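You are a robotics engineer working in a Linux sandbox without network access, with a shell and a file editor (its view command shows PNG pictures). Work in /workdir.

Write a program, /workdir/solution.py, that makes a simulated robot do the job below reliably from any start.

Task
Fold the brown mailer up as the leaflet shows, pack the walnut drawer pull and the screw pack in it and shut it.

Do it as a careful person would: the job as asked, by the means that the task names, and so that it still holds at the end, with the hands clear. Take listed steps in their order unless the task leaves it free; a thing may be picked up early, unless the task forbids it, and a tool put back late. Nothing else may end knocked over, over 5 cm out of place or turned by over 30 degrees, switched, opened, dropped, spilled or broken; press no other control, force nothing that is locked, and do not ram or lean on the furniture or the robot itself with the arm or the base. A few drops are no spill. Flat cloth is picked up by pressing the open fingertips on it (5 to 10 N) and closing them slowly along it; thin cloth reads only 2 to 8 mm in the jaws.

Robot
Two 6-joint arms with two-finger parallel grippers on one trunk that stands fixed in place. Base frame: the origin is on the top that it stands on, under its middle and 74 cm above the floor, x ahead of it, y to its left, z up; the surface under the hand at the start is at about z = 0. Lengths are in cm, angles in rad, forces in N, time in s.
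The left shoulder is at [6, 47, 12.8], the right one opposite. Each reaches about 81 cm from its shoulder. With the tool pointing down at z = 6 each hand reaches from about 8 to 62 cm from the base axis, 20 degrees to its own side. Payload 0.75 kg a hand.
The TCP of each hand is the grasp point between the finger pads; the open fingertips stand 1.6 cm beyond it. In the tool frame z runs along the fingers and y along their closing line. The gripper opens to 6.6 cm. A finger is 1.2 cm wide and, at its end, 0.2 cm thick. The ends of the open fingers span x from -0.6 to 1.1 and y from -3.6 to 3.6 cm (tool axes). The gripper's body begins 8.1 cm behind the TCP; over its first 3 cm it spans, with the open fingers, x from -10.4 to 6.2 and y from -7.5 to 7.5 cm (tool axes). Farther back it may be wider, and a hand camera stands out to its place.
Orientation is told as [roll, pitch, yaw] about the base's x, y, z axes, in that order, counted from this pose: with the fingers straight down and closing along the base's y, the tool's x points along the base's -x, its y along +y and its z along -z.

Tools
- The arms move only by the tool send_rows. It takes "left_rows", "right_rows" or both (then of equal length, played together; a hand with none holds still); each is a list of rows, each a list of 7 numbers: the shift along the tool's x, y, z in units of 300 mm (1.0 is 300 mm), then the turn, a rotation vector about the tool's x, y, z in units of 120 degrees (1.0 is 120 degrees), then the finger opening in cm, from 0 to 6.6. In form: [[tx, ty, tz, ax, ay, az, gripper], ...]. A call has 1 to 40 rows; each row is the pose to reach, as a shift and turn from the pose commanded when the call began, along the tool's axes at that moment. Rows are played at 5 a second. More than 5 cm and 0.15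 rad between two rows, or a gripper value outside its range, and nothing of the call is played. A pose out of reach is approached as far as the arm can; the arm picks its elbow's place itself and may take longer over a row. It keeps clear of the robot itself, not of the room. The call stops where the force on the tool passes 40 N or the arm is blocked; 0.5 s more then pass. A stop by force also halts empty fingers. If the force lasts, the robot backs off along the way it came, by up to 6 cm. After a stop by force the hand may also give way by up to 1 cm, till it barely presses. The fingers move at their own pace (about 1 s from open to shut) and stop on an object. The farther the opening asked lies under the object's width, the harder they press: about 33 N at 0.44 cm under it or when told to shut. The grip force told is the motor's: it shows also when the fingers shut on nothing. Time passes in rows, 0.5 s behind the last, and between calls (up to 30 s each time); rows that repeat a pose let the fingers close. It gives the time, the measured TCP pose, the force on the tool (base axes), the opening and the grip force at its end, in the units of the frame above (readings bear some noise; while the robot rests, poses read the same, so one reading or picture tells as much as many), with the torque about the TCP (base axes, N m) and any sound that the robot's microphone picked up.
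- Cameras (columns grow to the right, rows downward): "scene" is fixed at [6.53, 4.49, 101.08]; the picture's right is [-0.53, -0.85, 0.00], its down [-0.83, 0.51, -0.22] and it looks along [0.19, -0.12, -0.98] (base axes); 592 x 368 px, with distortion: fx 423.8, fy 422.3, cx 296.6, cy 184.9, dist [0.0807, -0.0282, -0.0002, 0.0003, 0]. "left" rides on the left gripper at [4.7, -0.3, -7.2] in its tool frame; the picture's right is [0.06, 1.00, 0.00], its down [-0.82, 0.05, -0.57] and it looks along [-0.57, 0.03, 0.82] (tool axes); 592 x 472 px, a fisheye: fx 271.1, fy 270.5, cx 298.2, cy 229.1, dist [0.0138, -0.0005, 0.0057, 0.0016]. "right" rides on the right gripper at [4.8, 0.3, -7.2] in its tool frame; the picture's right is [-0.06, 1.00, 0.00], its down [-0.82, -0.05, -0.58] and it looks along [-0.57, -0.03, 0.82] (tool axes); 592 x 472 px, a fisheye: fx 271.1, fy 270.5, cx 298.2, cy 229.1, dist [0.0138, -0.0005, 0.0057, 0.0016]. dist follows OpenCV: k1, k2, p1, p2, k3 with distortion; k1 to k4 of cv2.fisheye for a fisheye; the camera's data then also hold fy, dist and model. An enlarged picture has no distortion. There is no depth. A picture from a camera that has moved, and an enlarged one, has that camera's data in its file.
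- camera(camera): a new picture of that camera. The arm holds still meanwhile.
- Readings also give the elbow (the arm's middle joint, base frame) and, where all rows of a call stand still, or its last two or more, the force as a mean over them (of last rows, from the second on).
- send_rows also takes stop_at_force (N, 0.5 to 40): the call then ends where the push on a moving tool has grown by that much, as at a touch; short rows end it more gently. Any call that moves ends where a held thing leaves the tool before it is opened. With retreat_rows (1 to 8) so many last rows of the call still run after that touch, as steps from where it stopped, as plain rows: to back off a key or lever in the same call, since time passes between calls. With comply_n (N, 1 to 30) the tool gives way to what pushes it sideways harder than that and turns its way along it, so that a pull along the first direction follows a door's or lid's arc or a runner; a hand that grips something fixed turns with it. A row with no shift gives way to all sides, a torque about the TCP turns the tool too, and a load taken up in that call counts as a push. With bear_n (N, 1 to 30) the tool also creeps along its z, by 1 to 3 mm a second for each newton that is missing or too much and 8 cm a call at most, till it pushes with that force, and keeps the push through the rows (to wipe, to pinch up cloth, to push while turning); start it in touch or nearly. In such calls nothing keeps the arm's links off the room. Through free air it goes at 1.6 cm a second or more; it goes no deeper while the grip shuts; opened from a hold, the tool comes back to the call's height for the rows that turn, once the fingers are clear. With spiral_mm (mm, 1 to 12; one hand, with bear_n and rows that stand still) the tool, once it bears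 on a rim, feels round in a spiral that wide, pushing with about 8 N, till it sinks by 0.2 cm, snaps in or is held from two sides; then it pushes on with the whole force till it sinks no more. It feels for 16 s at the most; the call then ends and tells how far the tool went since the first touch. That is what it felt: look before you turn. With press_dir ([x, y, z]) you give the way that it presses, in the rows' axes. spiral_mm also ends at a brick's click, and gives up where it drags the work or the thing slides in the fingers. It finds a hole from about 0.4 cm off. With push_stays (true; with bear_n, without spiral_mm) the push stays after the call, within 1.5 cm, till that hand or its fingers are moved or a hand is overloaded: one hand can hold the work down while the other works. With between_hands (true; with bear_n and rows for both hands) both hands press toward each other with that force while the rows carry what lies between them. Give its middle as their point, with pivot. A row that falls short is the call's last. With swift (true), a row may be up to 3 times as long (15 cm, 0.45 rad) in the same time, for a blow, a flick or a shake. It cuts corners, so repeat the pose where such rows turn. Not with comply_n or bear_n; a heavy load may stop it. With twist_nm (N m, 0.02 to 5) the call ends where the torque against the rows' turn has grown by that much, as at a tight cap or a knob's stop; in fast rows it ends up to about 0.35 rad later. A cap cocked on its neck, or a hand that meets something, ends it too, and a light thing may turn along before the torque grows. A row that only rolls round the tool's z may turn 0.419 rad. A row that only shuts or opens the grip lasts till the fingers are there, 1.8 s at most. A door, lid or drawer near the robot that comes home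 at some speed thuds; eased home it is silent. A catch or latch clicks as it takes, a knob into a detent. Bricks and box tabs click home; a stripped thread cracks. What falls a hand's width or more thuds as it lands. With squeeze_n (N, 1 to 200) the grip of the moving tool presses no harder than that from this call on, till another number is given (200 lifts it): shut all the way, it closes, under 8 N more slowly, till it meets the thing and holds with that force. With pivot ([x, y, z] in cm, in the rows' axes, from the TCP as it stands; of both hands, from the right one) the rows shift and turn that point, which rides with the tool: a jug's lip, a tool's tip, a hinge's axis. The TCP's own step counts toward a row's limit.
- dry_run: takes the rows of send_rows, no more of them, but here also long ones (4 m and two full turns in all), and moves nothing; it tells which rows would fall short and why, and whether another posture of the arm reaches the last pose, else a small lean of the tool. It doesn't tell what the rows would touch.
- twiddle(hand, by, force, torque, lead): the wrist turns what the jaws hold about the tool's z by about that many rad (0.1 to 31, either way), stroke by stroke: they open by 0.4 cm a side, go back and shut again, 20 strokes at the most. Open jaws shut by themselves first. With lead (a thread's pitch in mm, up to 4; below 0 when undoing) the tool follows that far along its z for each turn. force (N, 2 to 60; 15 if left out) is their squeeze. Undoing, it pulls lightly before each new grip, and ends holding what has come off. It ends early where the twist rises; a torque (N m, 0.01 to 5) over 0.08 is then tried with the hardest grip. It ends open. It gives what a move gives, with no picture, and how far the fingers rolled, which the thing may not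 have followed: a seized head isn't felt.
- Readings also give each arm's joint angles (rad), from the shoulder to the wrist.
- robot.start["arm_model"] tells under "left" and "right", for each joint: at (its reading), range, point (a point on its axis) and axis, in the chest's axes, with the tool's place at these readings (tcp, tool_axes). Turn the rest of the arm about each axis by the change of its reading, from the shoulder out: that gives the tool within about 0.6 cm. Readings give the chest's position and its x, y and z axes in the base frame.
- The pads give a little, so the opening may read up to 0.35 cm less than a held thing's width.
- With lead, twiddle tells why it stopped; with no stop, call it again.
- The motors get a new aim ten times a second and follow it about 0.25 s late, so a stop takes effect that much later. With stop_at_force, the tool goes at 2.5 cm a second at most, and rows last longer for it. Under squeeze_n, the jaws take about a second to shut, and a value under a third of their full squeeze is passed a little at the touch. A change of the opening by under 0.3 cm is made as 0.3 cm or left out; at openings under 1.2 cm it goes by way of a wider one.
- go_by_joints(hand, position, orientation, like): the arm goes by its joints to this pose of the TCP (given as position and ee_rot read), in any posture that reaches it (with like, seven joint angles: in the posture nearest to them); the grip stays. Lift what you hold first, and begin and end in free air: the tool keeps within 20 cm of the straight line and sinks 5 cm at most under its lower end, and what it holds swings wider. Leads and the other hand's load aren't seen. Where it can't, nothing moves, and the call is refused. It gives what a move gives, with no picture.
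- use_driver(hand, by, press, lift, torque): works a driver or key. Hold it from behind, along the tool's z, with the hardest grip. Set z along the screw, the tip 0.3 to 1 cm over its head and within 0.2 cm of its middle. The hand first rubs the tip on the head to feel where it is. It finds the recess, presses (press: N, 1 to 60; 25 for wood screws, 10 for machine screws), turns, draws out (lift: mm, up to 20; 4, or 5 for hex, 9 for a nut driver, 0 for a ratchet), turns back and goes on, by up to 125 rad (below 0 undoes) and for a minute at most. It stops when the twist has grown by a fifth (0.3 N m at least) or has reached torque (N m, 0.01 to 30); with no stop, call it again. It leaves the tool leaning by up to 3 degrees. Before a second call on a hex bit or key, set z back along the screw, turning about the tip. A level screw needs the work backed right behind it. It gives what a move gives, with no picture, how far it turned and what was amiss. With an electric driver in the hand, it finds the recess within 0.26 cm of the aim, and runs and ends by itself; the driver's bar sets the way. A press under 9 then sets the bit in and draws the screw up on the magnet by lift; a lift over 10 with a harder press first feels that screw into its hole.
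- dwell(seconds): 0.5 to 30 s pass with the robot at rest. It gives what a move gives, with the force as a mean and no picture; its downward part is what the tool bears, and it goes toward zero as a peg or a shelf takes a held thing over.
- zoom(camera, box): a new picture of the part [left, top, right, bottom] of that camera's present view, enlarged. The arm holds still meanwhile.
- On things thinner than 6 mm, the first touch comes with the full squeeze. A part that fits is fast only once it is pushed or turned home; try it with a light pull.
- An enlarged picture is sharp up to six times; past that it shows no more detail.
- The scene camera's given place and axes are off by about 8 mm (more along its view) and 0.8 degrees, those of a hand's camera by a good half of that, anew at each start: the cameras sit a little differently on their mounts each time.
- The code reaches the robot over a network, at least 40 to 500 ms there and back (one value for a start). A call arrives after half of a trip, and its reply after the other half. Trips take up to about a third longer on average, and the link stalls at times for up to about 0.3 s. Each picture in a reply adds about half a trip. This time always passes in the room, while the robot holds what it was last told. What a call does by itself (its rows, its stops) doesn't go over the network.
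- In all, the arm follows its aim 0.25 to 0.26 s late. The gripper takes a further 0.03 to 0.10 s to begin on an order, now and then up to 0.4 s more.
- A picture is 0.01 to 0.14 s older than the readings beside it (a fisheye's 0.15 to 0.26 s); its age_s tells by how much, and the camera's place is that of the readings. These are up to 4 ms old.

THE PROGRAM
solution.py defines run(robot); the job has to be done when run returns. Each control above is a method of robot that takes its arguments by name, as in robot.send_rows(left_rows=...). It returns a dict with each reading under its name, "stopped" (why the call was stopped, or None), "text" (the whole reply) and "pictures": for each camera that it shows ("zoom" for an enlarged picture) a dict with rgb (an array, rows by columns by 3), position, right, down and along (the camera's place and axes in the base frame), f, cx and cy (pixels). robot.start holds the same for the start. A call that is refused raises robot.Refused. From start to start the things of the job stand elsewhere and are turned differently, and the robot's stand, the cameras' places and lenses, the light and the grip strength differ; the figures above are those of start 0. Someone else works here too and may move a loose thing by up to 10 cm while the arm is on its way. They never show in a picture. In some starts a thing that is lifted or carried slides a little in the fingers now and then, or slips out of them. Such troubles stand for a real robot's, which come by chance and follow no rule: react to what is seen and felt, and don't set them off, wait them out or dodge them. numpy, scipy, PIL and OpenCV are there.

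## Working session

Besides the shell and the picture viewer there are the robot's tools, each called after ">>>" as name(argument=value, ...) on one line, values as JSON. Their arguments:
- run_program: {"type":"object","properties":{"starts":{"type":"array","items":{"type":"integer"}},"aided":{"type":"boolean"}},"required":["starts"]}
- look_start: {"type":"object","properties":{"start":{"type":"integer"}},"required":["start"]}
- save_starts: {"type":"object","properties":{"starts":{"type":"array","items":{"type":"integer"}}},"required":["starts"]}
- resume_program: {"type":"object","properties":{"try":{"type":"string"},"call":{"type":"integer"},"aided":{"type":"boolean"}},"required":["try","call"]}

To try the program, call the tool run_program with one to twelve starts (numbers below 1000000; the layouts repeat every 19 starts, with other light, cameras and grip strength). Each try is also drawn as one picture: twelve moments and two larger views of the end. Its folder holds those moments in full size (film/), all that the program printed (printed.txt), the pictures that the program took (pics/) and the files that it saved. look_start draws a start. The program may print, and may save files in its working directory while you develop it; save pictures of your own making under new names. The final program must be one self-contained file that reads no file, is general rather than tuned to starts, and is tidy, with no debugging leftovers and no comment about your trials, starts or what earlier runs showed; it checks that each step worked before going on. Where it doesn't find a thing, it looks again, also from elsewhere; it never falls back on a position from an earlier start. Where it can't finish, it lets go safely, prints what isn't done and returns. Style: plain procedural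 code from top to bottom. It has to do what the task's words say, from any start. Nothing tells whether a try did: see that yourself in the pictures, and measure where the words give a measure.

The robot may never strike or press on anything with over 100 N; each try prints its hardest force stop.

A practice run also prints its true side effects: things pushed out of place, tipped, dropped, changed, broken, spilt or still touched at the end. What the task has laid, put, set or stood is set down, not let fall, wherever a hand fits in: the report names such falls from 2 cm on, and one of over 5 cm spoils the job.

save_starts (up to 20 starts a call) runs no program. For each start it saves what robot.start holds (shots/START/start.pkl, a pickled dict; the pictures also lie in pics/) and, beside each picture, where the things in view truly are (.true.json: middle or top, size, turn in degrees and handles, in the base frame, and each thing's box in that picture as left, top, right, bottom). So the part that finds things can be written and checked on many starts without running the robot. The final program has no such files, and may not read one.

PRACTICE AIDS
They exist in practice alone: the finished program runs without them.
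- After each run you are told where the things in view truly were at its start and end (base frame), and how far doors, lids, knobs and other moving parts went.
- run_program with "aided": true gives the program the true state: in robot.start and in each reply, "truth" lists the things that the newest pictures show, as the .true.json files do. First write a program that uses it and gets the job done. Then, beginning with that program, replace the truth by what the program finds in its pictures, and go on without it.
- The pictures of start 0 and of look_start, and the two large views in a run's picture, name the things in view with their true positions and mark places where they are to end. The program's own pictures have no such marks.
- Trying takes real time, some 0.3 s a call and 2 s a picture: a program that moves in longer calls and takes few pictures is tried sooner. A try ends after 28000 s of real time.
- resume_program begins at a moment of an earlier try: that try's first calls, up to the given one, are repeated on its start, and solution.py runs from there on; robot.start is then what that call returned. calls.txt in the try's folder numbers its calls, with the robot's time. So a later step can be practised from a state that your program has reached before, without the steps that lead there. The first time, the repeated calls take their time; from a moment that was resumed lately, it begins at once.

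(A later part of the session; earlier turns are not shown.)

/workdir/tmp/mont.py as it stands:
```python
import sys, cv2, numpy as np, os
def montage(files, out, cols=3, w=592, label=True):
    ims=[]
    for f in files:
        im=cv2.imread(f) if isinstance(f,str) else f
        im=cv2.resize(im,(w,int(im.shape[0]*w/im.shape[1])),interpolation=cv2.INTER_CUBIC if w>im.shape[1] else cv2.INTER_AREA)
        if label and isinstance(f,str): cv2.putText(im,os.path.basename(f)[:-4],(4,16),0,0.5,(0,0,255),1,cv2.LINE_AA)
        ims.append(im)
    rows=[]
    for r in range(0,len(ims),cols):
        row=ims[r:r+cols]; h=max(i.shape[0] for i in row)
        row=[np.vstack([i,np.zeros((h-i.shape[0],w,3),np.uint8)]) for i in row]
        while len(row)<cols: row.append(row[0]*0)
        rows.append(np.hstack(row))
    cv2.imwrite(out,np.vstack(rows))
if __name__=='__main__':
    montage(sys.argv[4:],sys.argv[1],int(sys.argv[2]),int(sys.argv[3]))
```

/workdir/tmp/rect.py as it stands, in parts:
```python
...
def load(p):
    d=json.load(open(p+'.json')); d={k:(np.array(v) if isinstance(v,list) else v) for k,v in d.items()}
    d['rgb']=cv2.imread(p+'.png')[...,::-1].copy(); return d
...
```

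View /workdir/tmp/a.png

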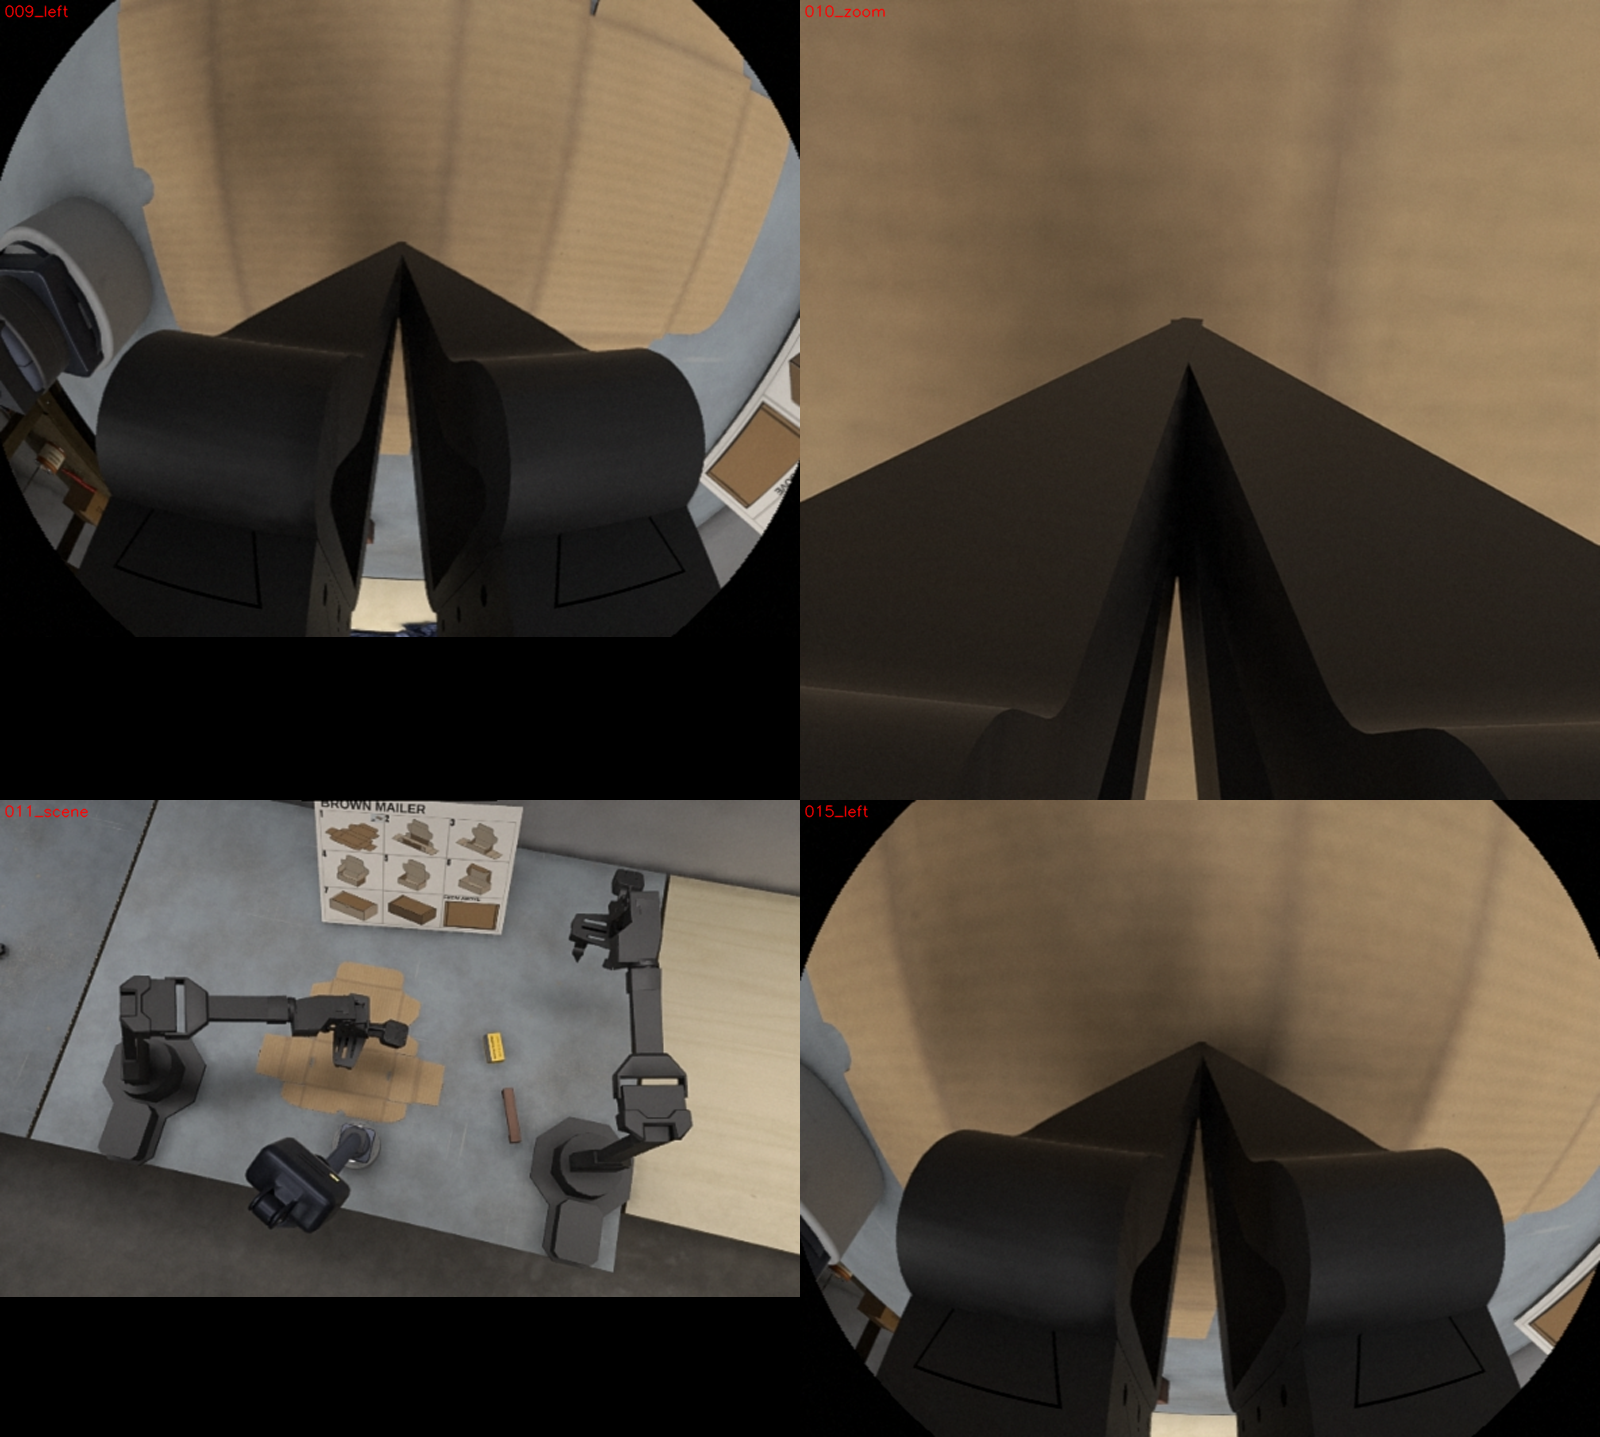

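```bash
mkdir -p /workdir/dev; cd /workdir/dev; cat > lib.py <<'EOF'
import numpy as np, cv2, pickle, json, time
from scipy.spatial.transform import Rotation as Rot, Slerp
np.set_printoptions(precision=2,suppress=True,linewidth=200)
DOWN=np.diag([-1.,1.,-1.])
HANDS=('left','right')
def rv(v): return Rot.from_rotvec(v).as_matrix()
def vr(R): return Rot.from_matrix(R).as_rotvec()
def from_rpy(a): return Rot.from_euler('xyz',a).as_matrix()@DOWN
def to_rpy(R): return Rot.from_matrix(R@DOWN).as_euler('xyz')
def unit(v): v=np.asarray(v,float); return v/np.linalg.norm(v)
def Rx(a): c,s=np.cos(a),np.sin(a); return np.array([[1,0,0],[0,c,-s],[0,s,c]])
def Ry(a): c,s=np.cos(a),np.sin(a); return np.array([[c,0,s],[0,1,0],[-s,0,c]])
def Rz(a): c,s=np.cos(a),np.sin(a); return np.array([[c,-s,0],[s,c,0],[0,0,1]])
def frame(z,x=None,y=None):
    z=unit(z)
    if x is not None: y=unit(np.cross(z,x))
    else: y=unit(np.asarray(y,float)-z*np.dot(y,z))
    return np.column_stack([np.cross(y,z),y,z])
# arm kinematics, in the right arm's sign convention
SH={'left':np.array([6,47,12.8]),'right':np.array([6,-47,12.8])}
SG={'left':np.array([-1,1,1,-1,1,-1.]),'right':np.ones(6)}
L1,L2,L3=np.hypot(30,5.955),20.0+0.0,19.97
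L2=30.0
A0=np.arctan2(5.955,30)
TOOL=np.array([[0,0,1],[0,1,0],[-1,0,0.]])
def q6(h,r):
    q=np.array(r[h+'_joint angles'])[[0,1,3,4,5,6]]; return q*SG[h]
def chain(h,q):
    R=Rz(q[0]); p=SH[h].copy(); P=[p];A=[np.array([0,0,1.])]
    P.append(p);A.append(R[:,1]); R=R@Ry(q[1]+A0-np.pi/2); p=p+R[:,0]*L1
    P.append(p);A.append(R[:,1]); R=R@Ry(q[2]-A0); p=p+R[:,0]*L2
    P.append(p);A.append(R[:,0]); R=R@Rx(q[3])
    P.append(p);A.append(R[:,1]); R=R@Ry(q[4])
    P.append(p);A.append(R[:,0]); R=R@Rx(q[5])
    return p+R[:,0]*L3, R@TOOL, np.array(P), np.array(A)
def fk(h,q): return chain(h,q)[:2]
def jac(h,q):
    p,R,P,A=chain(h,q); return np.vstack([np.cross(A,p-P).T,A.T])
def ik(h,p,R,near=None):
    w=p-R[:,2]*L3-SH[h]; q0=np.arctan2(w[1],w[0]); r=np.hypot(w[0],w[1]); d=np.linalg.norm(w)
    e=np.arccos(np.clip((d*d-L1*L1-L2*L2)/(2*L1*L2),-1,1))
    up=np.arctan2(w[2],r)+np.arctan2(L2*np.sin(e),L1+L2*np.cos(e))
    q1=np.pi/2-A0-up; q2=e+A0
    M=(Rz(q0)@Ry(-up+e)).T@R@TOOL.T
    b=np.arccos(np.clip(M[0,0],-1,1)); a=np.arctan2(M[1,0],-M[2,0]); c=np.arctan2(M[0,1],M[0,2])
    s=[np.array([q0,q1,q2,a,b,c]),np.array([q0,q1,q2,a-np.pi*np.sign(a),-b,c-np.pi*np.sign(c)])]
    return s[0] if near is None else min(s,key=lambda x:np.abs(x-near).sum())
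def pose(h,r): return np.array(r[h+'_position']),from_rpy(r[h+'_ee_rot'])
# cameras
def axes(c): return np.array([c['right'],c['down'],c['along']])
def proj_cam(c,Q):
    m=c.get('model')
    if m=='fisheye':
        r=np.hypot(Q[...,0],Q[...,1])+1e-9; t=np.arctan2(r,Q[...,2]); k=c['dist']
        s=t*(1+k[0]*t**2+k[1]*t**4+k[2]*t**6+k[3]*t**8)/r; x,y=Q[...,0]*s,Q[...,1]*s
    else:
        x,y=Q[...,0]/Q[...,2],Q[...,1]/Q[...,2]
        if m=='radial':
            k=c['dist']; r2=x*x+y*y; s=1+k[0]*r2+k[1]*r2**2+k[4]*r2**3
            x,y=x*s+2*k[2]*x*y+k[3]*(r2+2*x*x),y*s+k[2]*(r2+2*y*y)+2*k[3]*x*y
    return np.stack([c['cx']+c['f']*x,c['cy']+c.get('fy',c['f'])*y],-1)
def proj(c,P): return proj_cam(c,(P-c['position'])@axes(c).T)
def ray_cam(c,px):
    px=np.asarray(px,float); x=(px[...,0]-c['cx'])/c['f']; y=(px[...,1]-c['cy'])/c.get('fy',c['f']); m=c.get('model')
    if m=='fisheye':
        d=np.hypot(x,y)+1e-9; t=d.copy(); k=c['dist']
        for _ in range(8): t=d/(1+k[0]*t**2+k[1]*t**4+k[2]*t**6+k[3]*t**8)
        return np.stack([x/d*np.sin(t),y/d*np.sin(t),np.cos(t)],-1)
    if m=='radial':
        k=c['dist']; x0,y0=x,y
        for _ in range(8):
            r2=x*x+y*y; s=1+k[0]*r2+k[1]*r2**2+k[4]*r2**3
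            x,y=(x0-2*k[2]*x*y-k[3]*(r2+2*x*x))/s,(y0-k[2]*(r2+2*y*y)-2*k[3]*x*y)/s
    v=np.stack([x,y,np.ones_like(x)],-1); return v/np.linalg.norm(v,axis=-1,keepdims=True)
def ray(c,px): return ray_cam(c,px)@axes(c)
def loadpic(p):
    d=json.load(open(p+'.json')); d={k:(np.array(v) if isinstance(v,list) else v) for k,v in d.items()}
    d['rgb']=cv2.imread(p+'.png')[...,::-1].copy(); return d
HALF=[(0,25.1),(5.6,25.1),(6.4,24.94),(7.15,24.42),(7.55,23.78),(7.7,23.0),(7.7,20.45),(8.22,20.42),(8.25,19.78),(12.55,18.2),(12.55,14.95),(11.65,13.4),(10.6,12.03),(9.65,11.23),(8.95,10.88),(8.3,10.75),(8.3,10.5),(9.0,10.48),(9.05,10.22),(11.2,10.07),(13.66,8.63),(13.66,5.88),(13.28,5.49),(9.05,5.49),(9.05,5.2),(9.45,5.17),(9.9,5.29),(14.6,5.28),(14.65,4.88),(20.3,4.54),(20.3,1.03),(20.6,0.8),(20.6,-0.8),(20.3,-1.03),(20.3,-4.54),(14.65,-4.88),(14.6,-5.28),(9.9,-5.29),(9.45,-5.17),(9.05,-5.2),(9.05,-5.49),(13.28,-5.49),(13.66,-5.88),(13.66,-8.63),(11.2,-10.07),(9.05,-10.22),(9.0,-10.42),(1.1,-10.42),(0.93,-9.85),(0.57,-9.48),(0,-9.32)]
OUTLINE=np.array(HALF+[(-u,v) for u,v in HALF[-2:0:-1]])
EOF
cd ..; python3 -c "
import sys; sys.path.insert(0,'dev')
from lib import *
for i in (0,3,5,13):
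  d=pickle.load(open(f'shots/{i}/start.pkl','rb'))
  for h in HANDS:
    m=d['arm_model'][h]; P=np.array(m['point']); q=np.array(m['at'])[[0,1,3,4,5,6]]*SG[h]
    p,R=fk(h,q)
    print(np.linalg.norm(P[3]-P[1]).round(3),np.linalg.norm(P[5]-P[3]).round(3),np.linalg.norm(m['tcp']-P[5]).round(3),p-m['tcp']-[0,0,12.8],np.abs(R.T-m['tool_axes']).max().round(4),ik(h,p,R)-q, fk(h,q6(h,d))[0]-d[h+'_position'])
"
```

```text
30.589 29.997 19.973 [-0. -0.  0.] 0.0009 [ 0. -0.  0. -0. -0. -0.] [-0.03 -0.02 -0.02]
30.589 30.002 19.972 [-0.01 -0.   -0.  ] 0.001 [ 0. -0.  0.  0.  0.  0.] [-0.01 -0.04 -0.06]
30.585 29.996 19.972 [-0.01  0.   -0.  ] 0.0008 [ 0.  0.  0.  0. -0. -0.] [-0.04  0.01 -0.02]
30.589 30.0 19.972 [-0.01 -0.   -0.  ] 0.0007 [ 0. -0. -0.  0.  0.  0.] [-0.01  0.01 -0.  ]
30.592 29.999 19.974 [-0.02 -0.   -0.  ] 0.0009 [-0. -0.  0.  0. -0.  0.] [ 0.03 -0.02 -0.04]
30.587 29.999 19.972 [-0.01 -0.01  0.  ] 0.0009 [ 0. -0. -0.  0.  0.  0.] [-0.01 -0.03  0.  ]
30.587 29.998 19.982 [-0. -0.  0.] 0.0009 [ 0.  0.  0.  0. -0. -0.] [-0.03 -0.01  0.03]
30.589 30.001 19.973 [-0.01 -0.    0.  ] 0.0009 [ 0. -0.  0.  0. -0.  0.] [ 0.03 -0.02 -0.01]
```

```bash
cd /workdir/dev; cat > mot.py <<'EOF'
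from lib import *
class S: pass
S.cmd={}; S.grip={}; S.log=[]; S.n=0
def init(robot):
    S.robot=robot; S.r=robot.start; S.log=[]; S.n=0
    for h in HANDS: S.cmd[h]=pose(h,S.r); S.grip[h]=6.6
def call(name,tag='',**kw):
    r=getattr(S.robot,name)(**kw); S.n+=1
    if 'left_position' in r: S.r=r
    S.log.append(dict(n=S.n,name=name,tag=tag,r=r,last={k:v for k,v in S.r.items() if k!='pictures'},cmd=dict(S.cmd),grip=dict(S.grip)))
    return r
def save(): pickle.dump(S.log,open('log.pkl','wb'))
def joints(h,p,R,tag=''):
    S.cmd[h]=(np.array(p,float),R)
    return call('go_by_joints',tag,hand=h,position=[float(x) for x in p],orientation=[float(x) for x in to_rpy(R)])
def play(paths,tag='',**kw):
    n=max(len(v) for v in paths.values())
    for i in range(0,n,40):
        rows={}
        for h,path in paths.items():
            p0,R0=S.cmd[h]; part=[path[min(k,len(path)-1)] for k in range(i,min(n,i+40))]
            rows[h+'_rows']=[[*map(float,R0.T@(p-p0)/30),*map(float,vr(R0.T@R)/np.radians(120)),float(g)] for p,R,g in part]
            S.cmd[h]=part[-1][:2]; S.grip[h]=part[-1][2]
        r=call('send_rows',tag,**rows,**kw)
        if r['stopped']:
            print('STOP',S.n,r['stopped'])
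            for h in paths: S.cmd[h]=pose(h,r)
            break
    return r
def line(h,p,R=None,g=None,step=3.0,turn=0.12,hold=0):
    p0,R0=S.cmd[h]; p=np.array(p,float); R=R0 if R is None else R; g=S.grip[h] if g is None else g
    w=vr(R@R0.T); n=int(max(1,np.ceil(np.linalg.norm(p-p0)/step),np.ceil(np.linalg.norm(w)/turn)))
    return [(p0+(p-p0)*k/n,rv(w*k/n)@R0,g) for k in range(1,n+1)]+[(p,R,g)]*hold
def move(h,p,R=None,g=None,tag='',step=3.0,turn=0.12,hold=0,**kw): return play({h:line(h,p,R,g,step,turn,hold)},tag,**kw)
def truth(r=None): return {t['name'].replace('brown mailer','').strip():t for t in (r or S.r)['truth']}
def angles(r=None): return ' '.join(f"{''.join(w[0] for w in n.split())}={t['now']:.0f}" for n,t in sorted(truth(r).items()) if 'now' in t and abs(t['now'])>0.5)
def zoom_at(P,rad,tag='',cam=None):
    c=cam or S.robot.start['pictures']['scene']; px=proj(c,np.array(P,float)); k=rad*c['f']/np.linalg.norm(P-c['position'])
    return call('zoom',tag,camera='scene',box=[float(max(0,px[0]-k*1.3)),float(max(0,px[1]-k)),float(min(592,px[0]+k*1.3)),float(min(368,px[1]+k))])['pictures']['zoom']
EOF
cd ..; cat > solution.py <<'EOF'
import sys; sys.path.insert(0,'/workdir/dev')
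from mot import *
def run(robot):
    init(robot)
    try: body()
    finally: save()
def body():
    T=truth()['']; c=np.array(T['centre']); a=np.radians(T['yaw']); c=c+Rz(a)@[0,5,0]
    park={}
    for h,s in (('left',1),('right',-1)):
        park[h]=(np.array([28,s*34,24.]),frame([0,0,-1],x=[-1,s*0.7,0])); joints(h,*park[h])
    zoom_at(c,24,'blank')
    rng=np.random.default_rng(1)
    for h,s in (('left',1),('right',-1)):
        for k in range(16):
            tilt=rng.uniform(-0.15,0.9); side=rng.uniform(-0.6,0.6); roll=rng.uniform(-1.2,1.2)
            if k<3: tilt=side=roll=0
            R=frame([np.sin(side),-s*np.sin(tilt),-np.cos(tilt)],x=[0,s,0])@Rz(roll)
            p=c+[rng.uniform(-4,4),rng.uniform(-8,8)+s*4,rng.uniform(7,16)]
            move(h,p,R,hold=2); call('camera','cal '+h,camera=h)
        move(h,*park[h])
    # gripper portraits
    Rl=frame([0,-1,-0.3],x=[0,0,-1]); pl=np.array([27,6,22.])
    move('left',pl,Rl)
    Rr=frame([0,0.5,-1],x=[0,-1,0]); 
    for k,(roll,g) in enumerate(((0,6.6),(0,0),(np.pi/2,0),(-np.pi/2,0))):
        R=frame([0,-1,0],x=[0.3,0,-1])@Rz(roll)
        move('left',[27,-8,24],R,g,hold=4); zoom_at(np.array([27,1,24.]),11,'portrait'); zoom_at(np.array([27,-5,24.]),5,'portrait')
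EOF
```

```text
(no output)
```

>>> run_program(starts=[7], aided=true)

```text
start 7: the program ran to its end; ended at 111 s after 82 calls; force stops 0; side effects: none; picture: runs/004_start7/film.png
truly, at the start (base frame, cm): brown mailer middle [22.4, 2.1, 0.2], turned -79.0 degrees; walnut drawer pull middle [21.8, -26.9, 1.3], turned -45.0 degrees; brown mailer inside top [22.8, 2.2, 0.3], turned -79.0 degrees; screw pack middle [35.0, -23.5, 1.1], turned -108.0 degrees; brown mailer lid middle [37.6, 4.9, 0.2], turned to -0.0 degrees (shut 90.0, open 0.0); brown mailer back wall middle [30.1, 3.5, 0.2], turned to -0.0 degrees (shut 90.0, open 0.0); brown mailer right lid wing middle [39.5, -5.0, 0.2], turned to 0.0 degrees (shut 90.0, open 0.0); brown mailer right back ear middle [32.0, -7.5, 0.2], turned to 0.0 degrees (shut 90.0, open 0.0); brown mailer tuck flap middle [44.7, 6.3, 0.2], turned to -0.0 degrees (shut 90.0, open 0.0); brown mailer left lid wing middle [35.8, 14.9, 0.2], turned to 0.0 degrees (shut 90.0, open 0.0); brown mailer left back ear middle [27.9, 14.5, 0.2], turned to 0.0 degrees (shut 90.0, open 0.0); brown mailer right outer wall middle [24.6, -9.7, 0.2], turned to -0.0 degrees (shut 90.0, open 0.0); brown mailer right wall top middle [25.2, -12.7, 0.2], turned to -0.0 degrees (shut 90.0, open 0.0); brown mailer left outer wall middle [20.2, 13.9, 0.2], turned to -0.0 degrees (shut 90.0, open 0.0); brown mailer right inner wall middle [25.7, -15.5, 0.2], turned to 0.0 degrees (shut 90.0, open 0.0); mailer leaflet middle [61.2, 6.6, 13.3], turned -93.0 degrees
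truly, at the end (base frame, cm): brown mailer middle [22.4, 2.1, 0.2], turned -79.0 degrees; walnut drawer pull middle [21.8, -26.9, 1.3], turned -45.0 degrees; brown mailer inside top [22.8, 2.2, 0.3], turned -79.0 degrees; screw pack middle [35.0, -23.5, 1.1], turned -108.0 degrees; brown mailer front wall middle [14.8, 0.6, 0.2], turned to 0.0 degrees (shut 90.0, open 0.0); brown mailer right front ear middle [16.9, -10.4, 0.2], turned to -0.0 degrees (shut 90.0, open 0.0); brown mailer right outer wall middle [24.6, -9.7, 0.2], turned to -0.0 degrees (shut 90.0, open 0.0); brown mailer back wall middle [30.1, 3.5, 0.2], turned to -0.0 degrees (shut 90.0, open 0.0); brown mailer right wall top middle [25.2, -12.7, 0.2], turned to -0.0 degrees (shut 90.0, open 0.0); brown mailer left front ear middle [12.8, 11.7, 0.2], turned to -0.0 degrees (shut 90.0, open 0.0); brown mailer right back ear middle [32.0, -7.5, 0.2], turned to 0.0 degrees (shut 90.0, open 0.0); brown mailer left outer wall middle [20.2, 13.9, 0.2], turned to -0.0 degrees (shut 90.0, open 0.0); brown mailer right inner wall middle [25.7, -15.5, 0.2], turned to 0.0 degrees (shut 90.0, open 0.0); brown mailer left wall top middle [19.6, 16.8, 0.2], turned to -0.0 degrees (shut 90.0, open 0.0); brown mailer left back ear middle [27.9, 14.5, 0.2], turned to 0.0 degrees (shut 90.0, open 0.0); brown mailer lid middle [37.6, 4.9, 0.2], turned to -0.0 degrees (shut 90.0, open 0.0)
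truly, parts that move: brown mailer lid turns from 90 (shut) to 0 (open) degrees: -0 at the start, -0 to -0 on the way, -0 at the end; brown mailer back wall turns from 90 (shut) to 0 (open) degrees: -0 at the start, -0 to -0 on the way, -0 at the end; brown mailer right lid wing turns from 90 (shut) to 0 (open) degrees: 0 at the start, 0 to 0 on the way, 0 at the end; brown mailer right back ear turns from 90 (shut) to 0 (open) degrees: 0 at the start, 0 to 0 on the way, 0 at the end; brown mailer tuck flap turns from 90 (shut) to 0 (open) degrees: -0 at the start, -0 to -0 on the way, -0 at the end; brown mailer left lid wing turns from 90 (shut) to 0 (open) degrees: 0 at the start, 0 to 0 on the way, 0 at the end; brown mailer left back ear turns from 90 (shut) to 0 (open) degrees: 0 at the start, 0 to 0 on the way, 0 at the end; brown mailer right outer wall turns from 90 (shut) to 0 (open) degrees: -0 at the start, -0 to -0 on the way, -0 at the end
```

```bash
cd /workdir; python3 tmp/mont.py tmp/a.png 4 450 $(ls runs/004_start7/pics/*zoom.png | tail -8); cat > tmp/an1.py <<'EOF'
import sys; sys.path.insert(0,'dev')
from lib import *
L=pickle.load(open('runs/004_start7/log.pkl','rb'))
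np.set_printoptions(precision=1)
for i,e in enumerate(L):
    if e['tag'].startswith('cal'):
        h=e['tag'].split()[1]; r=e['last']; q=ik(h,*pose(h,r),q6(h,r)); qc=ik(h,*e['cmd'][h],q)
        J=jac(h,q); J[:3]/=100
        tau=J.T@np.r_[r[h+'_mean force'],r[h+'_moment']]
        print(h[0],q,'dq mrad',(q-qc)*1000,'dp mm',10*(pose(h,r)[0]-e['cmd'][h][0]),'tau',np.round(tau,2).tolist())
EOF
python3 tmp/an1.py
```

```text
l [-1.   0.5  1.2 -0.   1.4  0.5] dq mrad [ 4.1  7.  13.8 -1.5 -1.4  2.5] dp mm [-0.2  3.8 -7.5] tau [-0.02, 0.79, 2.72, 0.02, 1.72, -0.01]
l [-1.1  0.2  1.7 -0.   1.3  0.5] dq mrad [ 3.2 26.7  1.3 -1.1  1.5  5.6] dp mm [  0.5   1.4 -11. ] tau [0.03, 0.04, -2.55, -0.03, -1.66, -0.01]
l [-1.1  0.6  1.2 -0.   1.4  0.4] dq mrad [ 5.1  6.3 17.1 -1.4 -5.   6.4] dp mm [ 0.6  4.  -8.2] tau [0.11, 0.8, 2.75, 0.04, 1.82, 0.03]
l [-1.   0.4  1.3 -0.3  1.6  1.2] dq mrad [-0.3 30.7  5.2  1.2 -6.7 -3.7] dp mm [  0.6  -0.7 -15.3] tau [0.34, 0.19, -2.3, -0.02, -2.13, 0.01]
l [-1.1  0.1  2.  -0.4  0.2  1. ] dq mrad [ 0.7 25.6 -0.3  5.   8.7 -6.6] dp mm [ -0.2   0.4 -13.8] tau [0.03, 0.84, -1.74, 0.02, -0.72, 0.07]
l [-0.8  0.3  1.5 -0.6  1.4  1.1] dq mrad [-2.4  4.1 13.5  7.2 -2.1 -6.2] dp mm [-2.1  2.4 -6.4] tau [-0.67, 0.31, 2.24, 0.48, 1.36, 0.01]
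l [-1.2  0.3  1.5  0.1  1.5  0.3] dq mrad [ 1.7  5.8 12.3 -5.  -2.5  5.4] dp mm [-1.3  2.2 -5.9] tau [0.05, 0.54, 2.16, -0.12, 1.21, 0.01]
l [-0.9  0.2  1.7 -0.6  1.1  1.7] dq mrad [ 0.1  5.   6.2  3.9 -1.8  1. ] dp mm [-0.3  1.5 -4.5] tau [-0.31, -0.33, 0.45, 0.1, 0.32, 0.02]
l [-1.2  0.4  1.3  0.3  1.3  0.7] dq mrad [ 1.4  3.7 20.3  1.3 -8.9 -0.9] dp mm [-0.3  3.1 -8.1] tau [0.57, 0.72, 2.6, -0.32, 1.69, -0.04]
l [-0.8  0.4  1.4 -0.3  1.6  1.7] dq mrad [-0.5  4.5  6.8  4.9 -7.4 -1.9] dp mm [ 0.1  0.9 -4.2] tau [-0.14, -0.43, 0.36, 0.13, 0.31, 0.01]
l [-0.8  0.4  1.5 -0.4  1.5  1.2] dq mrad [-0.7  5.6  3.3  3.6  0.8  7. ] dp mm [-0.8  1.3 -3.3] tau [0.21, -0.88, -0.97, -0.13, -0.03, 0.05]
l [-1.1  0.5  1.3  0.1  1.3  1.2] dq mrad [ 0.7  9.4 10.4 -2.3  6.   2.1] dp mm [-1.8  3.6 -8.4] tau [0.19, 0.68, 2.76, -0.11, 2.02, -0.0]
l [-0.9 -0.1  2.1 -0.9  0.7  1.5] dq mrad [-0.5 25.4 -1.   5.2  8.   3.6] dp mm [ -1.    0.1 -10.3] tau [0.59, 0.35, -1.88, -0.3, -0.97, 0.04]Traceback (most recent call last):
  File "/workdir/tmp/an1.py", line 9, in <module>
    tau=J.T@np.r_[r[h+'_mean force'],r[h+'_moment']]
                  ~^^^^^^^^^^^^^^^^^
KeyError: 'left_mean force'
```

View /workdir/tmp/a.png

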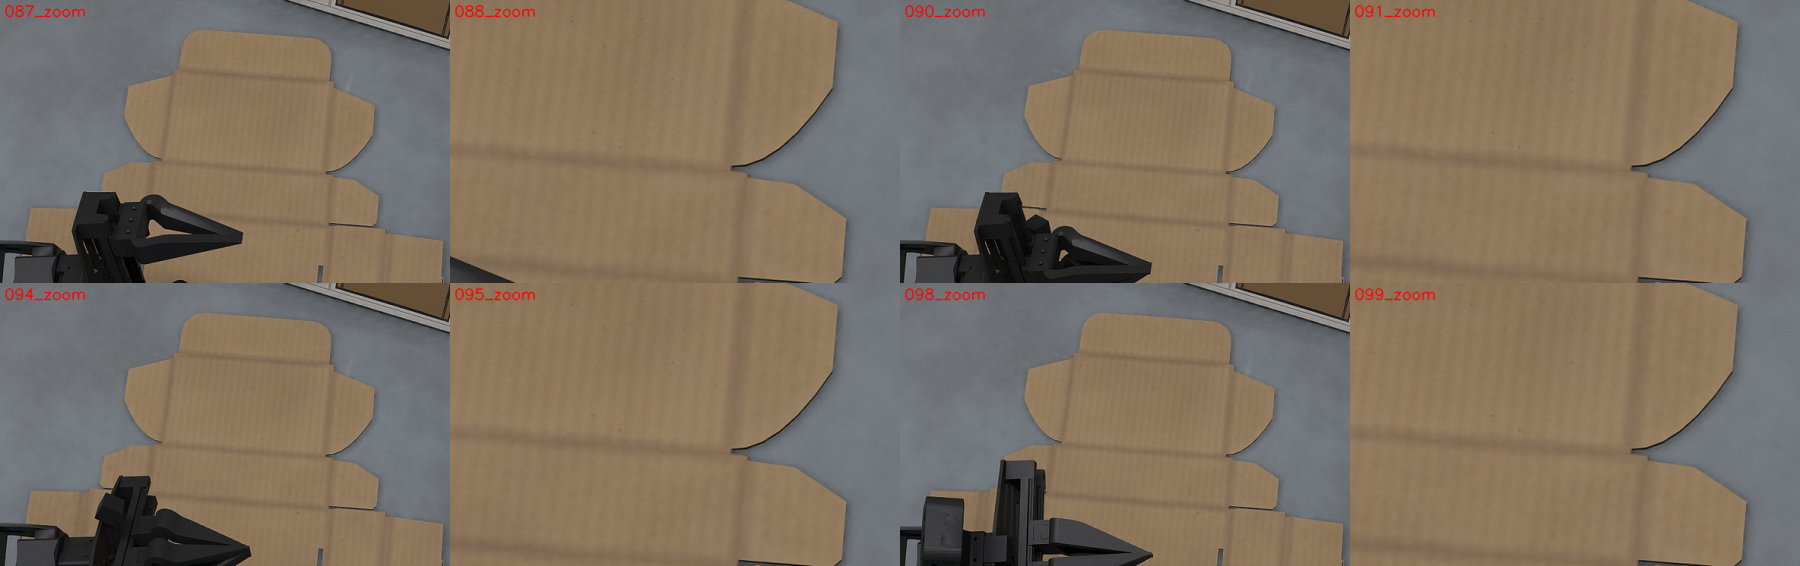

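```bash
cd /workdir; cat > tmp/an1.py <<'EOF'
import sys; sys.path.insert(0,'dev')
from lib import *
L=pickle.load(open('runs/004_start7/log.pkl','rb'))
np.set_printoptions(precision=1)
for i,e in enumerate(L):
    if e['name']=='send_rows':
        ex=[l for l in e['r']['text'].split('\n') if not l.startswith(('left_','right_','chest','clock','left joints','right joints'))]
        if ex: print(e['n'],ex,[(pose(h,e['r'])[0]-e['cmd'][h][0]) for h in HANDS])
    if e['tag'].startswith('cal') and e['n']>28:
        h=e['tag'].split()[1]; r=e['last']; q=ik(h,*pose(h,r),q6(h,r)); qc=ik(h,*e['cmd'][h],q)
        J=jac(h,q); J[:3]/=100
        tau=J.T@np.r_[r.get(h+'_mean force',r[h+'_ft_force']),r[h+'_moment']]
        print(h[0],e['cmd'][h][0],q,'dq mrad',(q-qc)*1000,'dp mm',10*(pose(h,r)[0]-e['cmd'][h][0]),'tau',np.round(tau,2).tolist())
EOF
python3 tmp/an1.py
```

```text
l [23.5  9.8 15.5] [-0.9 -0.1  2.1 -0.9  0.7  1.5] dq mrad [-0.5 25.4 -1.   5.2  8.   3.6] dp mm [ -1.    0.1 -10.3] tau [0.59, 0.35, -1.88, -0.3, -0.97, 0.04]
30 ["left hand out of reach, approached as far as the arm can: row 7 (row 7: the arm can't take that pose from this posture; short by 0.3 cm and 0.035 rad)"] [array([0.1, 0.1, 0.3]), array([-0. , -0.1, -0.4])]
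l [25.3 11.4  9.1] [-1.1 -0.1  2.4  0.9  0.1  0.1] dq mrad [  19.3   -9.5  -13.6 -475.3  -14.8  459.1] dp mm [0.7 0.9 2.6] tau [-0.61, -0.5, -0.65, -0.04, -0.35, -0.05]
32 ["left hand out of reach, approached as far as the arm can: row 1 (row 1: the arm can't take that pose from this posture; short by 0.7 cm and 0.105 rad)"] [array([ 0.6,  6.2, -0.8]), array([-0. , -0.1, -0.4])]
l [24.6  5.1 10.1] [-1.1 -0.1  2.4  0.9  0.1  0.2] dq mrad [ -281.8  -398.1   567.1 -1276.7  1174.5  1454.2] dp mm [ 5.9 62.4 -8.1] tau [-0.61, -0.11, -0.04, 0.05, -0.09, 0.06]
l [23.4  3.3 11. ] [-1.3  0.   2.3  1.1  0.4 -1.1] dq mrad [ -342.9  -284.4   535.5 -1289.7  1407.2  1394.3] dp mm [  7.1  62.2 -22.3] tau [0.82, 0.02, 1.93, -0.18, 0.96, 0.02]
36 ["left hand out of reach, approached as far as the arm can: row 12 (row 12: the arm would meet the robot's body; short by 0.3 cm and 0.017 rad)"] [array([-18.7,   3.6,  -6.9]), array([-0. , -0. , -0.4])]
r [29.1  1.5 11.1] [ 1.1  0.7  0.9  0.   1.5 -0.4] dq mrad [-1.1  7.2 14.   1.3 -2.8  3.7] dp mm [-0.8 -2.5 -8. ] tau [-0.03, 1.22, 2.96, -0.02, 2.13, 0.04]
r [26.  -0.2  9. ] [ 1.2  0.6  1.2  0.   1.4 -0.4] dq mrad [-1.5 37.5 -3.9  1.8  7.5 -3.7] dp mm [ -0.5  -2.2 -17.9] tau [-0.12, -0.32, -3.17, -0.08, -2.41, -0.03]
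r [23.9 -4.8 14.1] [ 1.2  0.4  1.4  0.   1.4 -0.4] dq mrad [-2.8 31.8 -0.3  1.9 -0.2 -1.2] dp mm [  1.   -0.1 -14.5] tau [-0.08, -0.19, -2.58, 0.01, -2.1, -0.03]
r [26.7  1.7 11.3] [ 0.9  0.5  1.4  0.7  1.1 -1.1] dq mrad [ 1.9  4.5 17.4 -4.6 -1.6 -0.5] dp mm [-3.  -3.5 -8.3] tau [0.96, 0.07, 1.9, -0.4, 1.65, -0.06]
r [26.2 -1.8 10.5] [ 1.2  0.2  1.8 -0.4  0.6  0.4] dq mrad [ -1.6  29.1   0.2   9.    0.6 -11.1] dp mm [ -0.5  -1.2 -14.8] tau [0.35, 0.84, -1.76, -0.03, -1.36, 0.04]
r [25.8 -3.9 12.4] [ 1.   0.6  1.1  0.3  1.7 -1.1] dq mrad [ 1.8  2.8 19.3 -1.7 -5.7  2.7] dp mm [-2.2 -2.6 -6.6] tau [0.68, 0.78, 2.66, -0.17, 1.74, 0.02]
r [29.4  0.6 15.5] [ 1.1  0.2  1.9  0.3  0.2 -0.3] dq mrad [-0.9 30.3 -2.6 -7.5 11.1  8.4] dp mm [ -0.   -0.2 -16.7] tau [-0.47, 1.07, -1.67, 0.04, -0.75, 0.02]
r [27.2 -5.5  8.4] [ 1.   0.2  1.9  0.6  0.6 -2. ] dq mrad [-1.4  3.7 11.5 10.3 -4.7 -7.9] dp mm [-1.5 -2.3 -4.8] tau [0.13, -0.21, 0.92, -0.04, 0.49, 0.05]
r [29.5 -0.5  8.5] [ 1.2  0.4  1.7 -0.2  0.7 -0.8] dq mrad [-1.2  2.5 18.2 -1.2 -2.9 -2.1] dp mm [-1.5 -5.  -7.5] tau [-0.3, 0.23, 2.21, 0.13, 1.16, 0.02]
r [30.1 -7.  13.8] [ 0.8  0.2  1.9  1.1  0.8 -1.9] dq mrad [-1.8 27.3 -2.  -8.8  2.3  4. ] dp mm [  0.8  -0.9 -12.5] tau [-1.01, 0.74, -1.78, 0.31, -1.48, -0.0]
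r [30.  -2.7 16. ] [ 1.   0.6  1.   0.1  1.6 -1.2] dq mrad [  0.9  -0.   25.4  -0.2 -10.5   1.9] dp mm [-1.9 -2.3 -7.5] tau [0.16, 0.69, 2.42, -0.03, 1.71, -0.01]
r [25.8 -2.6 15.7] [ 1.2  0.2  1.8 -0.   0.7 -0.4] dq mrad [-2.5 28.3 -0.1  6.8  6.7 -8.8] dp mm [  0.1  -0.6 -14.4] tau [-0.26, 0.29, -2.3, 0.01, -1.37, 0.08]
r [26.2  1.3 10.6] [ 1.4  0.5  1.4 -0.5  1.2  0.6] dq mrad [ 0.8  2.  21.6  2.5 -8.  -3.8] dp mm [-2.  -3.8 -8. ] tau [-0.73, 0.46, 2.42, 0.43, 1.55, 0.03]
r [27.3  6.6  9.8] [ 1.2  0.7  1.   0.1  1.2 -1.6] dq mrad [ 2.8 10.9  7.9 -2.1  4.4 -0.4] dp mm [-2.4 -2.4 -9.2] tau [0.12, 1.34, 3.3, -0.16, 2.25, 0.0]
r [30.5 -8.7  9.9] [ 0.8  0.2  1.9  0.7  0.8 -1.9] dq mrad [-0.3 29.2 -4.6 -4.1  6.7  1.5] dp mm [ -0.7  -0.5 -11.9] tau [-0.73, 0.31, -2.05, 0.29, -1.17, -0.02]
r [28.2  4.  12.9] [ 0.9  0.4  1.6  1.1  0.9 -0.3] dq mrad [-2.2  6.3 13.5 -6.6  5.4 -1.1] dp mm [-1.8 -4.1 -8.9] tau [0.94, -0.4, 1.67, -0.49, 1.38, -0.08]
71 ['left hand out of reach, approached as far as the arm can: row 5 (row 5: joint 4 at its end (1 is at the shoulder); short by 1.5 cm and 0.052 rad)'] [array([-7.4,  7. , -2.8]), array([ 0. ,  0.1, -0.4])]
80 ['left hand out of reach, approached as far as the arm can: row 24 (row 24: joint 4, 6 at its end (1 is at the shoulder); short by 0.2 cm and 0.157 rad)'] [array([-7.4,  6.8, -2.8]), array([ 0. ,  0. , -0.4])]
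```

```bash
cd /workdir; cat > dev/vis0.py <<'EOF'
from lib import *
from scipy.optimize import least_squares
def edge_samples(step=0.4):
    P=[];N=[]
    polys=[OUTLINE]+[np.array([(s*8.65-0.23,-1.08),(s*8.65+0.23,-1.08),(s*8.65+0.23,1.08),(s*8.65-0.23,1.08)]) for s in (1,-1)]
    for poly in polys[:1]:
        for a,b in zip(poly,np.roll(poly,-1,0)):
            L=np.linalg.norm(b-a); m=(a+b)/2
            if L<0.6 or (8.9<abs(m[0])<13.5 and 5<abs(m[1])<5.6) or abs(m[0])>20.4: continue
            n=int(max(1,L//step)); d=(b-a)/L
            for k in range(n): P.append([*(a+(b-a)*(k+.5)/n),0.3]); N.append([-d[1],d[0],0])
    return np.array(P),np.array(N)
EP,EN=edge_samples()
def samp(im,px): return cv2.remap(im,px[...,0].astype(np.float32),px[...,1].astype(np.float32),cv2.INTER_LINEAR,borderValue=0)
def fit_cam(c,Rm,tm,sched=(30,20,12,7,5,4,4)):
    rgb=cv2.GaussianBlur(c['rgb'].astype(np.float32),(0,0),0.7); lum=rgb.mean(2); ch=(rgb[...,0]-rgb[...,2])/(lum+8)
    pos=c['position'].copy(); A=axes(c).copy()
    P=EP@Rm.T+tm; N=EN@Rm.T
    for W in sched:
        Pz=P.copy(); Pz[np.sum((pos-P)*N,1)>0,2]=0.15
        a=proj_cam(c,(Pz-pos)@A.T); t=proj_cam(c,(Pz+0.02*np.cross(N,[0,0,1])-pos)@A.T)-a; o=proj_cam(c,(Pz+0.02*N-pos)@A.T)-a
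        n=np.c_[-t[:,1],t[:,0]]; n/=np.linalg.norm(n,axis=1,keepdims=True); n*=np.sign(np.sum(n*o,1))[:,None]
        s=np.arange(-W-3,W+3.01,0.5); px=a[:,None]+s[None,:,None]*n[:,None]
        C=samp(ch,px); Lm=samp(lum,px)
        g=C[:,2:-10]-C[:,10:-2]; ok=np.minimum(Lm[:,:-12],Lm[:,12:])>60
        g=np.where(ok,g,0); k=g.argmax(1); gm=g.max(1); idx=np.arange(len(k))
        fine=np.clip(C[:,5:-7]-C[:,7:-5],0,None)*(np.abs(np.arange(g.shape[1])[None]-k[:,None])<=4)
        off=(fine**2*s[6:-6]).sum(1)/((fine**2).sum(1)+1e-9)
        good=(gm>0.2)&(k>0)&(k<g.shape[1]-1)
        tgt=(a+off[:,None]*n)[good]; ng=n[good]; Pg=Pz[good]
        f=lambda x: np.r_[np.sum((proj_cam(c,(Pg-pos-x[:3])@(A@rv(x[3:]).T).T)-tgt)*ng,1),0.3*(pos+x[:3]-c['position'])]
        res=least_squares(f,np.zeros(6),loss='soft_l1' if W>10 else 'cauchy',f_scale=max(0.5,W/10)); pos=pos+res.x[:3]; A=A@rv(res.x[3:]).T
    return pos,A,good.sum(),np.median(np.abs(res.fun)),tgt
EOF
cat > tmp/an2.py <<'EOF'
import sys; sys.path.insert(0,'dev'); sys.path.insert(0,'tmp')
from vis0 import *; from mont import montage
L=pickle.load(open(sys.argv[1]+'/log.pkl','rb'))
T={t['name']:t for t in L[0]['r']['truth']}
m=T['brown mailer']; Rm=Rz(np.radians(float(sys.argv[2]))); tm=np.array([*m['centre'][:2],0])
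ims=[];out=[]
for e in L:
    if e['tag'].startswith('cal'):
        h=e['tag'].split()[1]; c=e['r']['pictures'][h]; r=e['last']; p,R=pose(h,r)
        pos,A,n,res,tgt=fit_cam(c,Rm,tm)
        D=A.T@axes(c); tip=p+R[:,2]*1.6
        tip_true=pos+D@(tip-c['position'])
        q=ik(h,p,R,q6(h,r))
        print(h[0],q,n,round(res,2),'dcam',pos-c['position'],'dtip',tip_true-tip,'rot tool deg',np.degrees(R.T@vr(D)))
        out.append((h,q,c['position'],axes(c),pos,A,r))
        im=c['rgb'][...,::-1].copy()
        for x in proj_cam(c,(EP@Rm.T+tm-pos)@A.T): cv2.circle(im,(int(round(x[0])),int(round(x[1]))),1,(0,255,0),-1)
        for x in proj(c,EP@Rm.T+tm): cv2.circle(im,(int(round(x[0])),int(round(x[1]))),1,(0,0,255),-1)
        ims.append(im)
pickle.dump(out,open(sys.argv[1]+'/pnp.pkl','wb'))
montage(ims[::4],'tmp/a.png',4,440)
EOF
python3 tmp/an2.py runs/004_start7 -79.4
```

```text
l [-1.04  0.53  1.23 -0.    1.4   0.53] 165 0.09 dcam [-0.23 -0.12  0.21] dtip [ 0.07 -0.03  0.17] rot tool deg [-1.93  0.58 -0.05]
l [-1.11  0.21  1.7  -0.    1.26  0.46] 237 0.11 dcam [-0.12 -0.12  0.19] dtip [ 0.17 -0.07  0.18] rot tool deg [-2.    0.36  0.11]
l [-1.14  0.55  1.19 -0.    1.41  0.44] 148 0.09 dcam [-0.24 -0.11  0.2 ] dtip [ 0.07 -0.04  0.17] rot tool deg [-1.96  0.42 -0.12]
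l [-1.    0.4   1.32 -0.26  1.55  1.18] 167 0.11 dcam [-0.04 -0.02  0.06] dtip [ 0.22  0.06 -0.15] rot tool deg [-1.07  1.57 -0.57]
l [-1.13  0.07  2.01 -0.36  0.22  1.02] 134 0.09 dcam [-0.39  0.09 -0.  ] dtip [-0.49  0.08  0.01] rot tool deg [-0.19 -0.29  1.37]
l [-0.78  0.33  1.49 -0.56  1.41  1.11] 162 0.09 dcam [-0.15  0.06 -0.04] dtip [ 0.01  0.2  -0.34] rot tool deg [-1.2   1.75 -0.29]
l [-1.16  0.28  1.49  0.07  1.48  0.3 ] 236 0.11 dcam [-0.22 -0.2   0.22] dtip [ 0.13 -0.15  0.23] rot tool deg [-2.2   0.11 -0.3 ]
l [-0.86  0.23  1.67 -0.57  1.14  1.68] 178 0.13 dcam [-0.06  0.08 -0.11] dtip [ 0.03  0.2  -0.34] rot tool deg [0.11 1.57 0.23]
l [-1.21  0.44  1.3   0.35  1.3   0.72] 181 0.1 dcam [-0.36 -0.2   0.39] dtip [-0.07 -0.22  0.45] rot tool deg [-1.85  0.7   0.09]
l [-0.79  0.43  1.43 -0.34  1.58  1.67] 168 0.1 dcam [ 0.05 -0.12  0.05] dtip [ 0.21  0.05 -0.21] rot tool deg [ 0.13  2.   -0.73]
l [-0.78  0.43  1.51 -0.44  1.51  1.21] 211 0.15 dcam [-0.07 -0.    0.05] dtip [ 0.1   0.19 -0.25] rot tool deg [-0.97  1.92 -0.58]
l [-1.11  0.51  1.26  0.12  1.27  1.17] 189 0.17 dcam [-0.26 -0.11  0.35] dtip [ 0.03 -0.08  0.28] rot tool deg [-1.25  1.4   0.11]
l [-0.87 -0.06  2.13 -0.91  0.73  1.46] 182 0.08 dcam [-0.17  0.22 -0.18] dtip [-0.22  0.29 -0.39] rot tool deg [-0.09  1.25  0.83]
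l [-1.11 -0.07  2.36  0.9   0.1   0.14] 164 0.09 dcam [-0.55 -0.19  0.12] dtip [-0.72 -0.24  0.2 ] rot tool deg [ 0.29 -1.11  0.12]
l [-1.11 -0.07  2.36  0.89  0.09  0.15] 163 0.08 dcam [-0.4  -0.05  0.17] dtip [-0.56 -0.07  0.18] rot tool deg [ 0.05 -0.71  1.11]
l [-1.29  0.01  2.26  1.09  0.39 -1.11] 196 0.1 dcam [-0.62 -0.19  0.05] dtip [-0.78 -0.36  0.19] rot tool deg [ 0.48 -1.16  1.31]
r [ 1.13  0.7   0.93  0.    1.53 -0.44] 182 0.09 dcam [-0.4   0.77 -0.7 ] dtip [-0.15  0.7  -0.73] rot tool deg [1.58 0.45 0.21]
r [ 1.16  0.62  1.18  0.    1.39 -0.41] 190 0.12 dcam [-0.38  0.82 -0.7 ] dtip [-0.14  0.76 -0.73] rot tool deg [1.57 0.42 0.05]
r [ 1.17  0.39  1.37  0.    1.41 -0.4 ] 219 0.1 dcam [-0.37  0.84 -0.69] dtip [-0.11  0.78 -0.71] rot tool deg [1.63 0.37 0.12]
r [ 0.94  0.51  1.41  0.74  1.15 -1.09] 114 0.08 dcam [-0.66  0.85 -0.44] dtip [-0.65  0.76 -0.62] rot tool deg [ 0.51  1.14 -0.38]
r [ 1.23  0.25  1.82 -0.39  0.58  0.38] 162 0.1 dcam [-0.05  1.16 -0.31] dtip [-0.01  1.19 -0.22] rot tool deg [ 0.67 -0.58 -0.78]
r [ 1.03  0.58  1.13  0.27  1.65 -1.07] 155 0.1 dcam [-0.63  0.7  -0.67] dtip [-0.48  0.58 -0.83] rot tool deg [0.52 1.27 0.36]
r [ 1.09  0.19  1.89  0.32  0.21 -0.27] 159 0.08 dcam [-0.1   1.13 -0.16] dtip [-0.18  1.19 -0.11] rot tool deg [-0.07 -0.21 -1.05]
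r [ 0.96  0.2   1.94  0.59  0.6  -2.04] 146 0.08 dcam [-0.65  0.83 -0.41] dtip [-0.67  0.73 -0.52] rot tool deg [-0.34  0.44 -1.02]
r [ 1.16  0.35  1.68 -0.25  0.67 -0.81] 148 0.07 dcam [-0.39  0.97 -0.46] dtip [-0.32  0.97 -0.46] rot tool deg [ 0.84  0.26 -0.85]
r [ 0.76  0.18  1.94  1.06  0.8  -1.91] 197 0.1 dcam [-0.51  1.05 -0.26] dtip [-0.65  0.97 -0.43] rot tool deg [-0.73  0.8  -0.8 ]
r [ 1.02  0.55  1.02  0.13  1.61 -1.18] 233 0.21 dcam [-0.72  0.69 -0.55] dtip [-0.49  0.61 -0.7 ] rot tool deg [0.84 1.39 0.25]
r [ 1.16  0.15  1.76 -0.02  0.72 -0.42] 182 0.07 dcam [-0.19  1.06 -0.36] dtip [-0.15  1.06 -0.34] rot tool deg [ 0.78 -0.01 -0.83]
r [ 1.35  0.5   1.37 -0.52  1.16  0.56] 144 0.09 dcam [ 0.18  0.77 -0.53] dtip [ 0.33  0.86 -0.31] rot tool deg [ 1.03 -1.38 -0.19]
r [ 1.16  0.68  1.03  0.1   1.23 -1.59] 114 0.1 dcam [-0.75  0.49 -0.55] dtip [-0.57  0.45 -0.66] rot tool deg [ 0.22  1.27 -0.22]
r [ 0.8   0.21  1.92  0.74  0.76 -1.93] 234 0.17 dcam [-0.71  1.04 -0.42] dtip [-0.78  0.92 -0.57] rot tool deg [-0.6   0.69 -0.84]
r [ 0.91  0.44  1.58  1.07  0.88 -0.25] 131 0.11 dcam [-0.22  0.93 -0.61] dtip [-0.27  0.88 -0.72] rot tool deg [ 0.98  0.58 -0.7 ]
```

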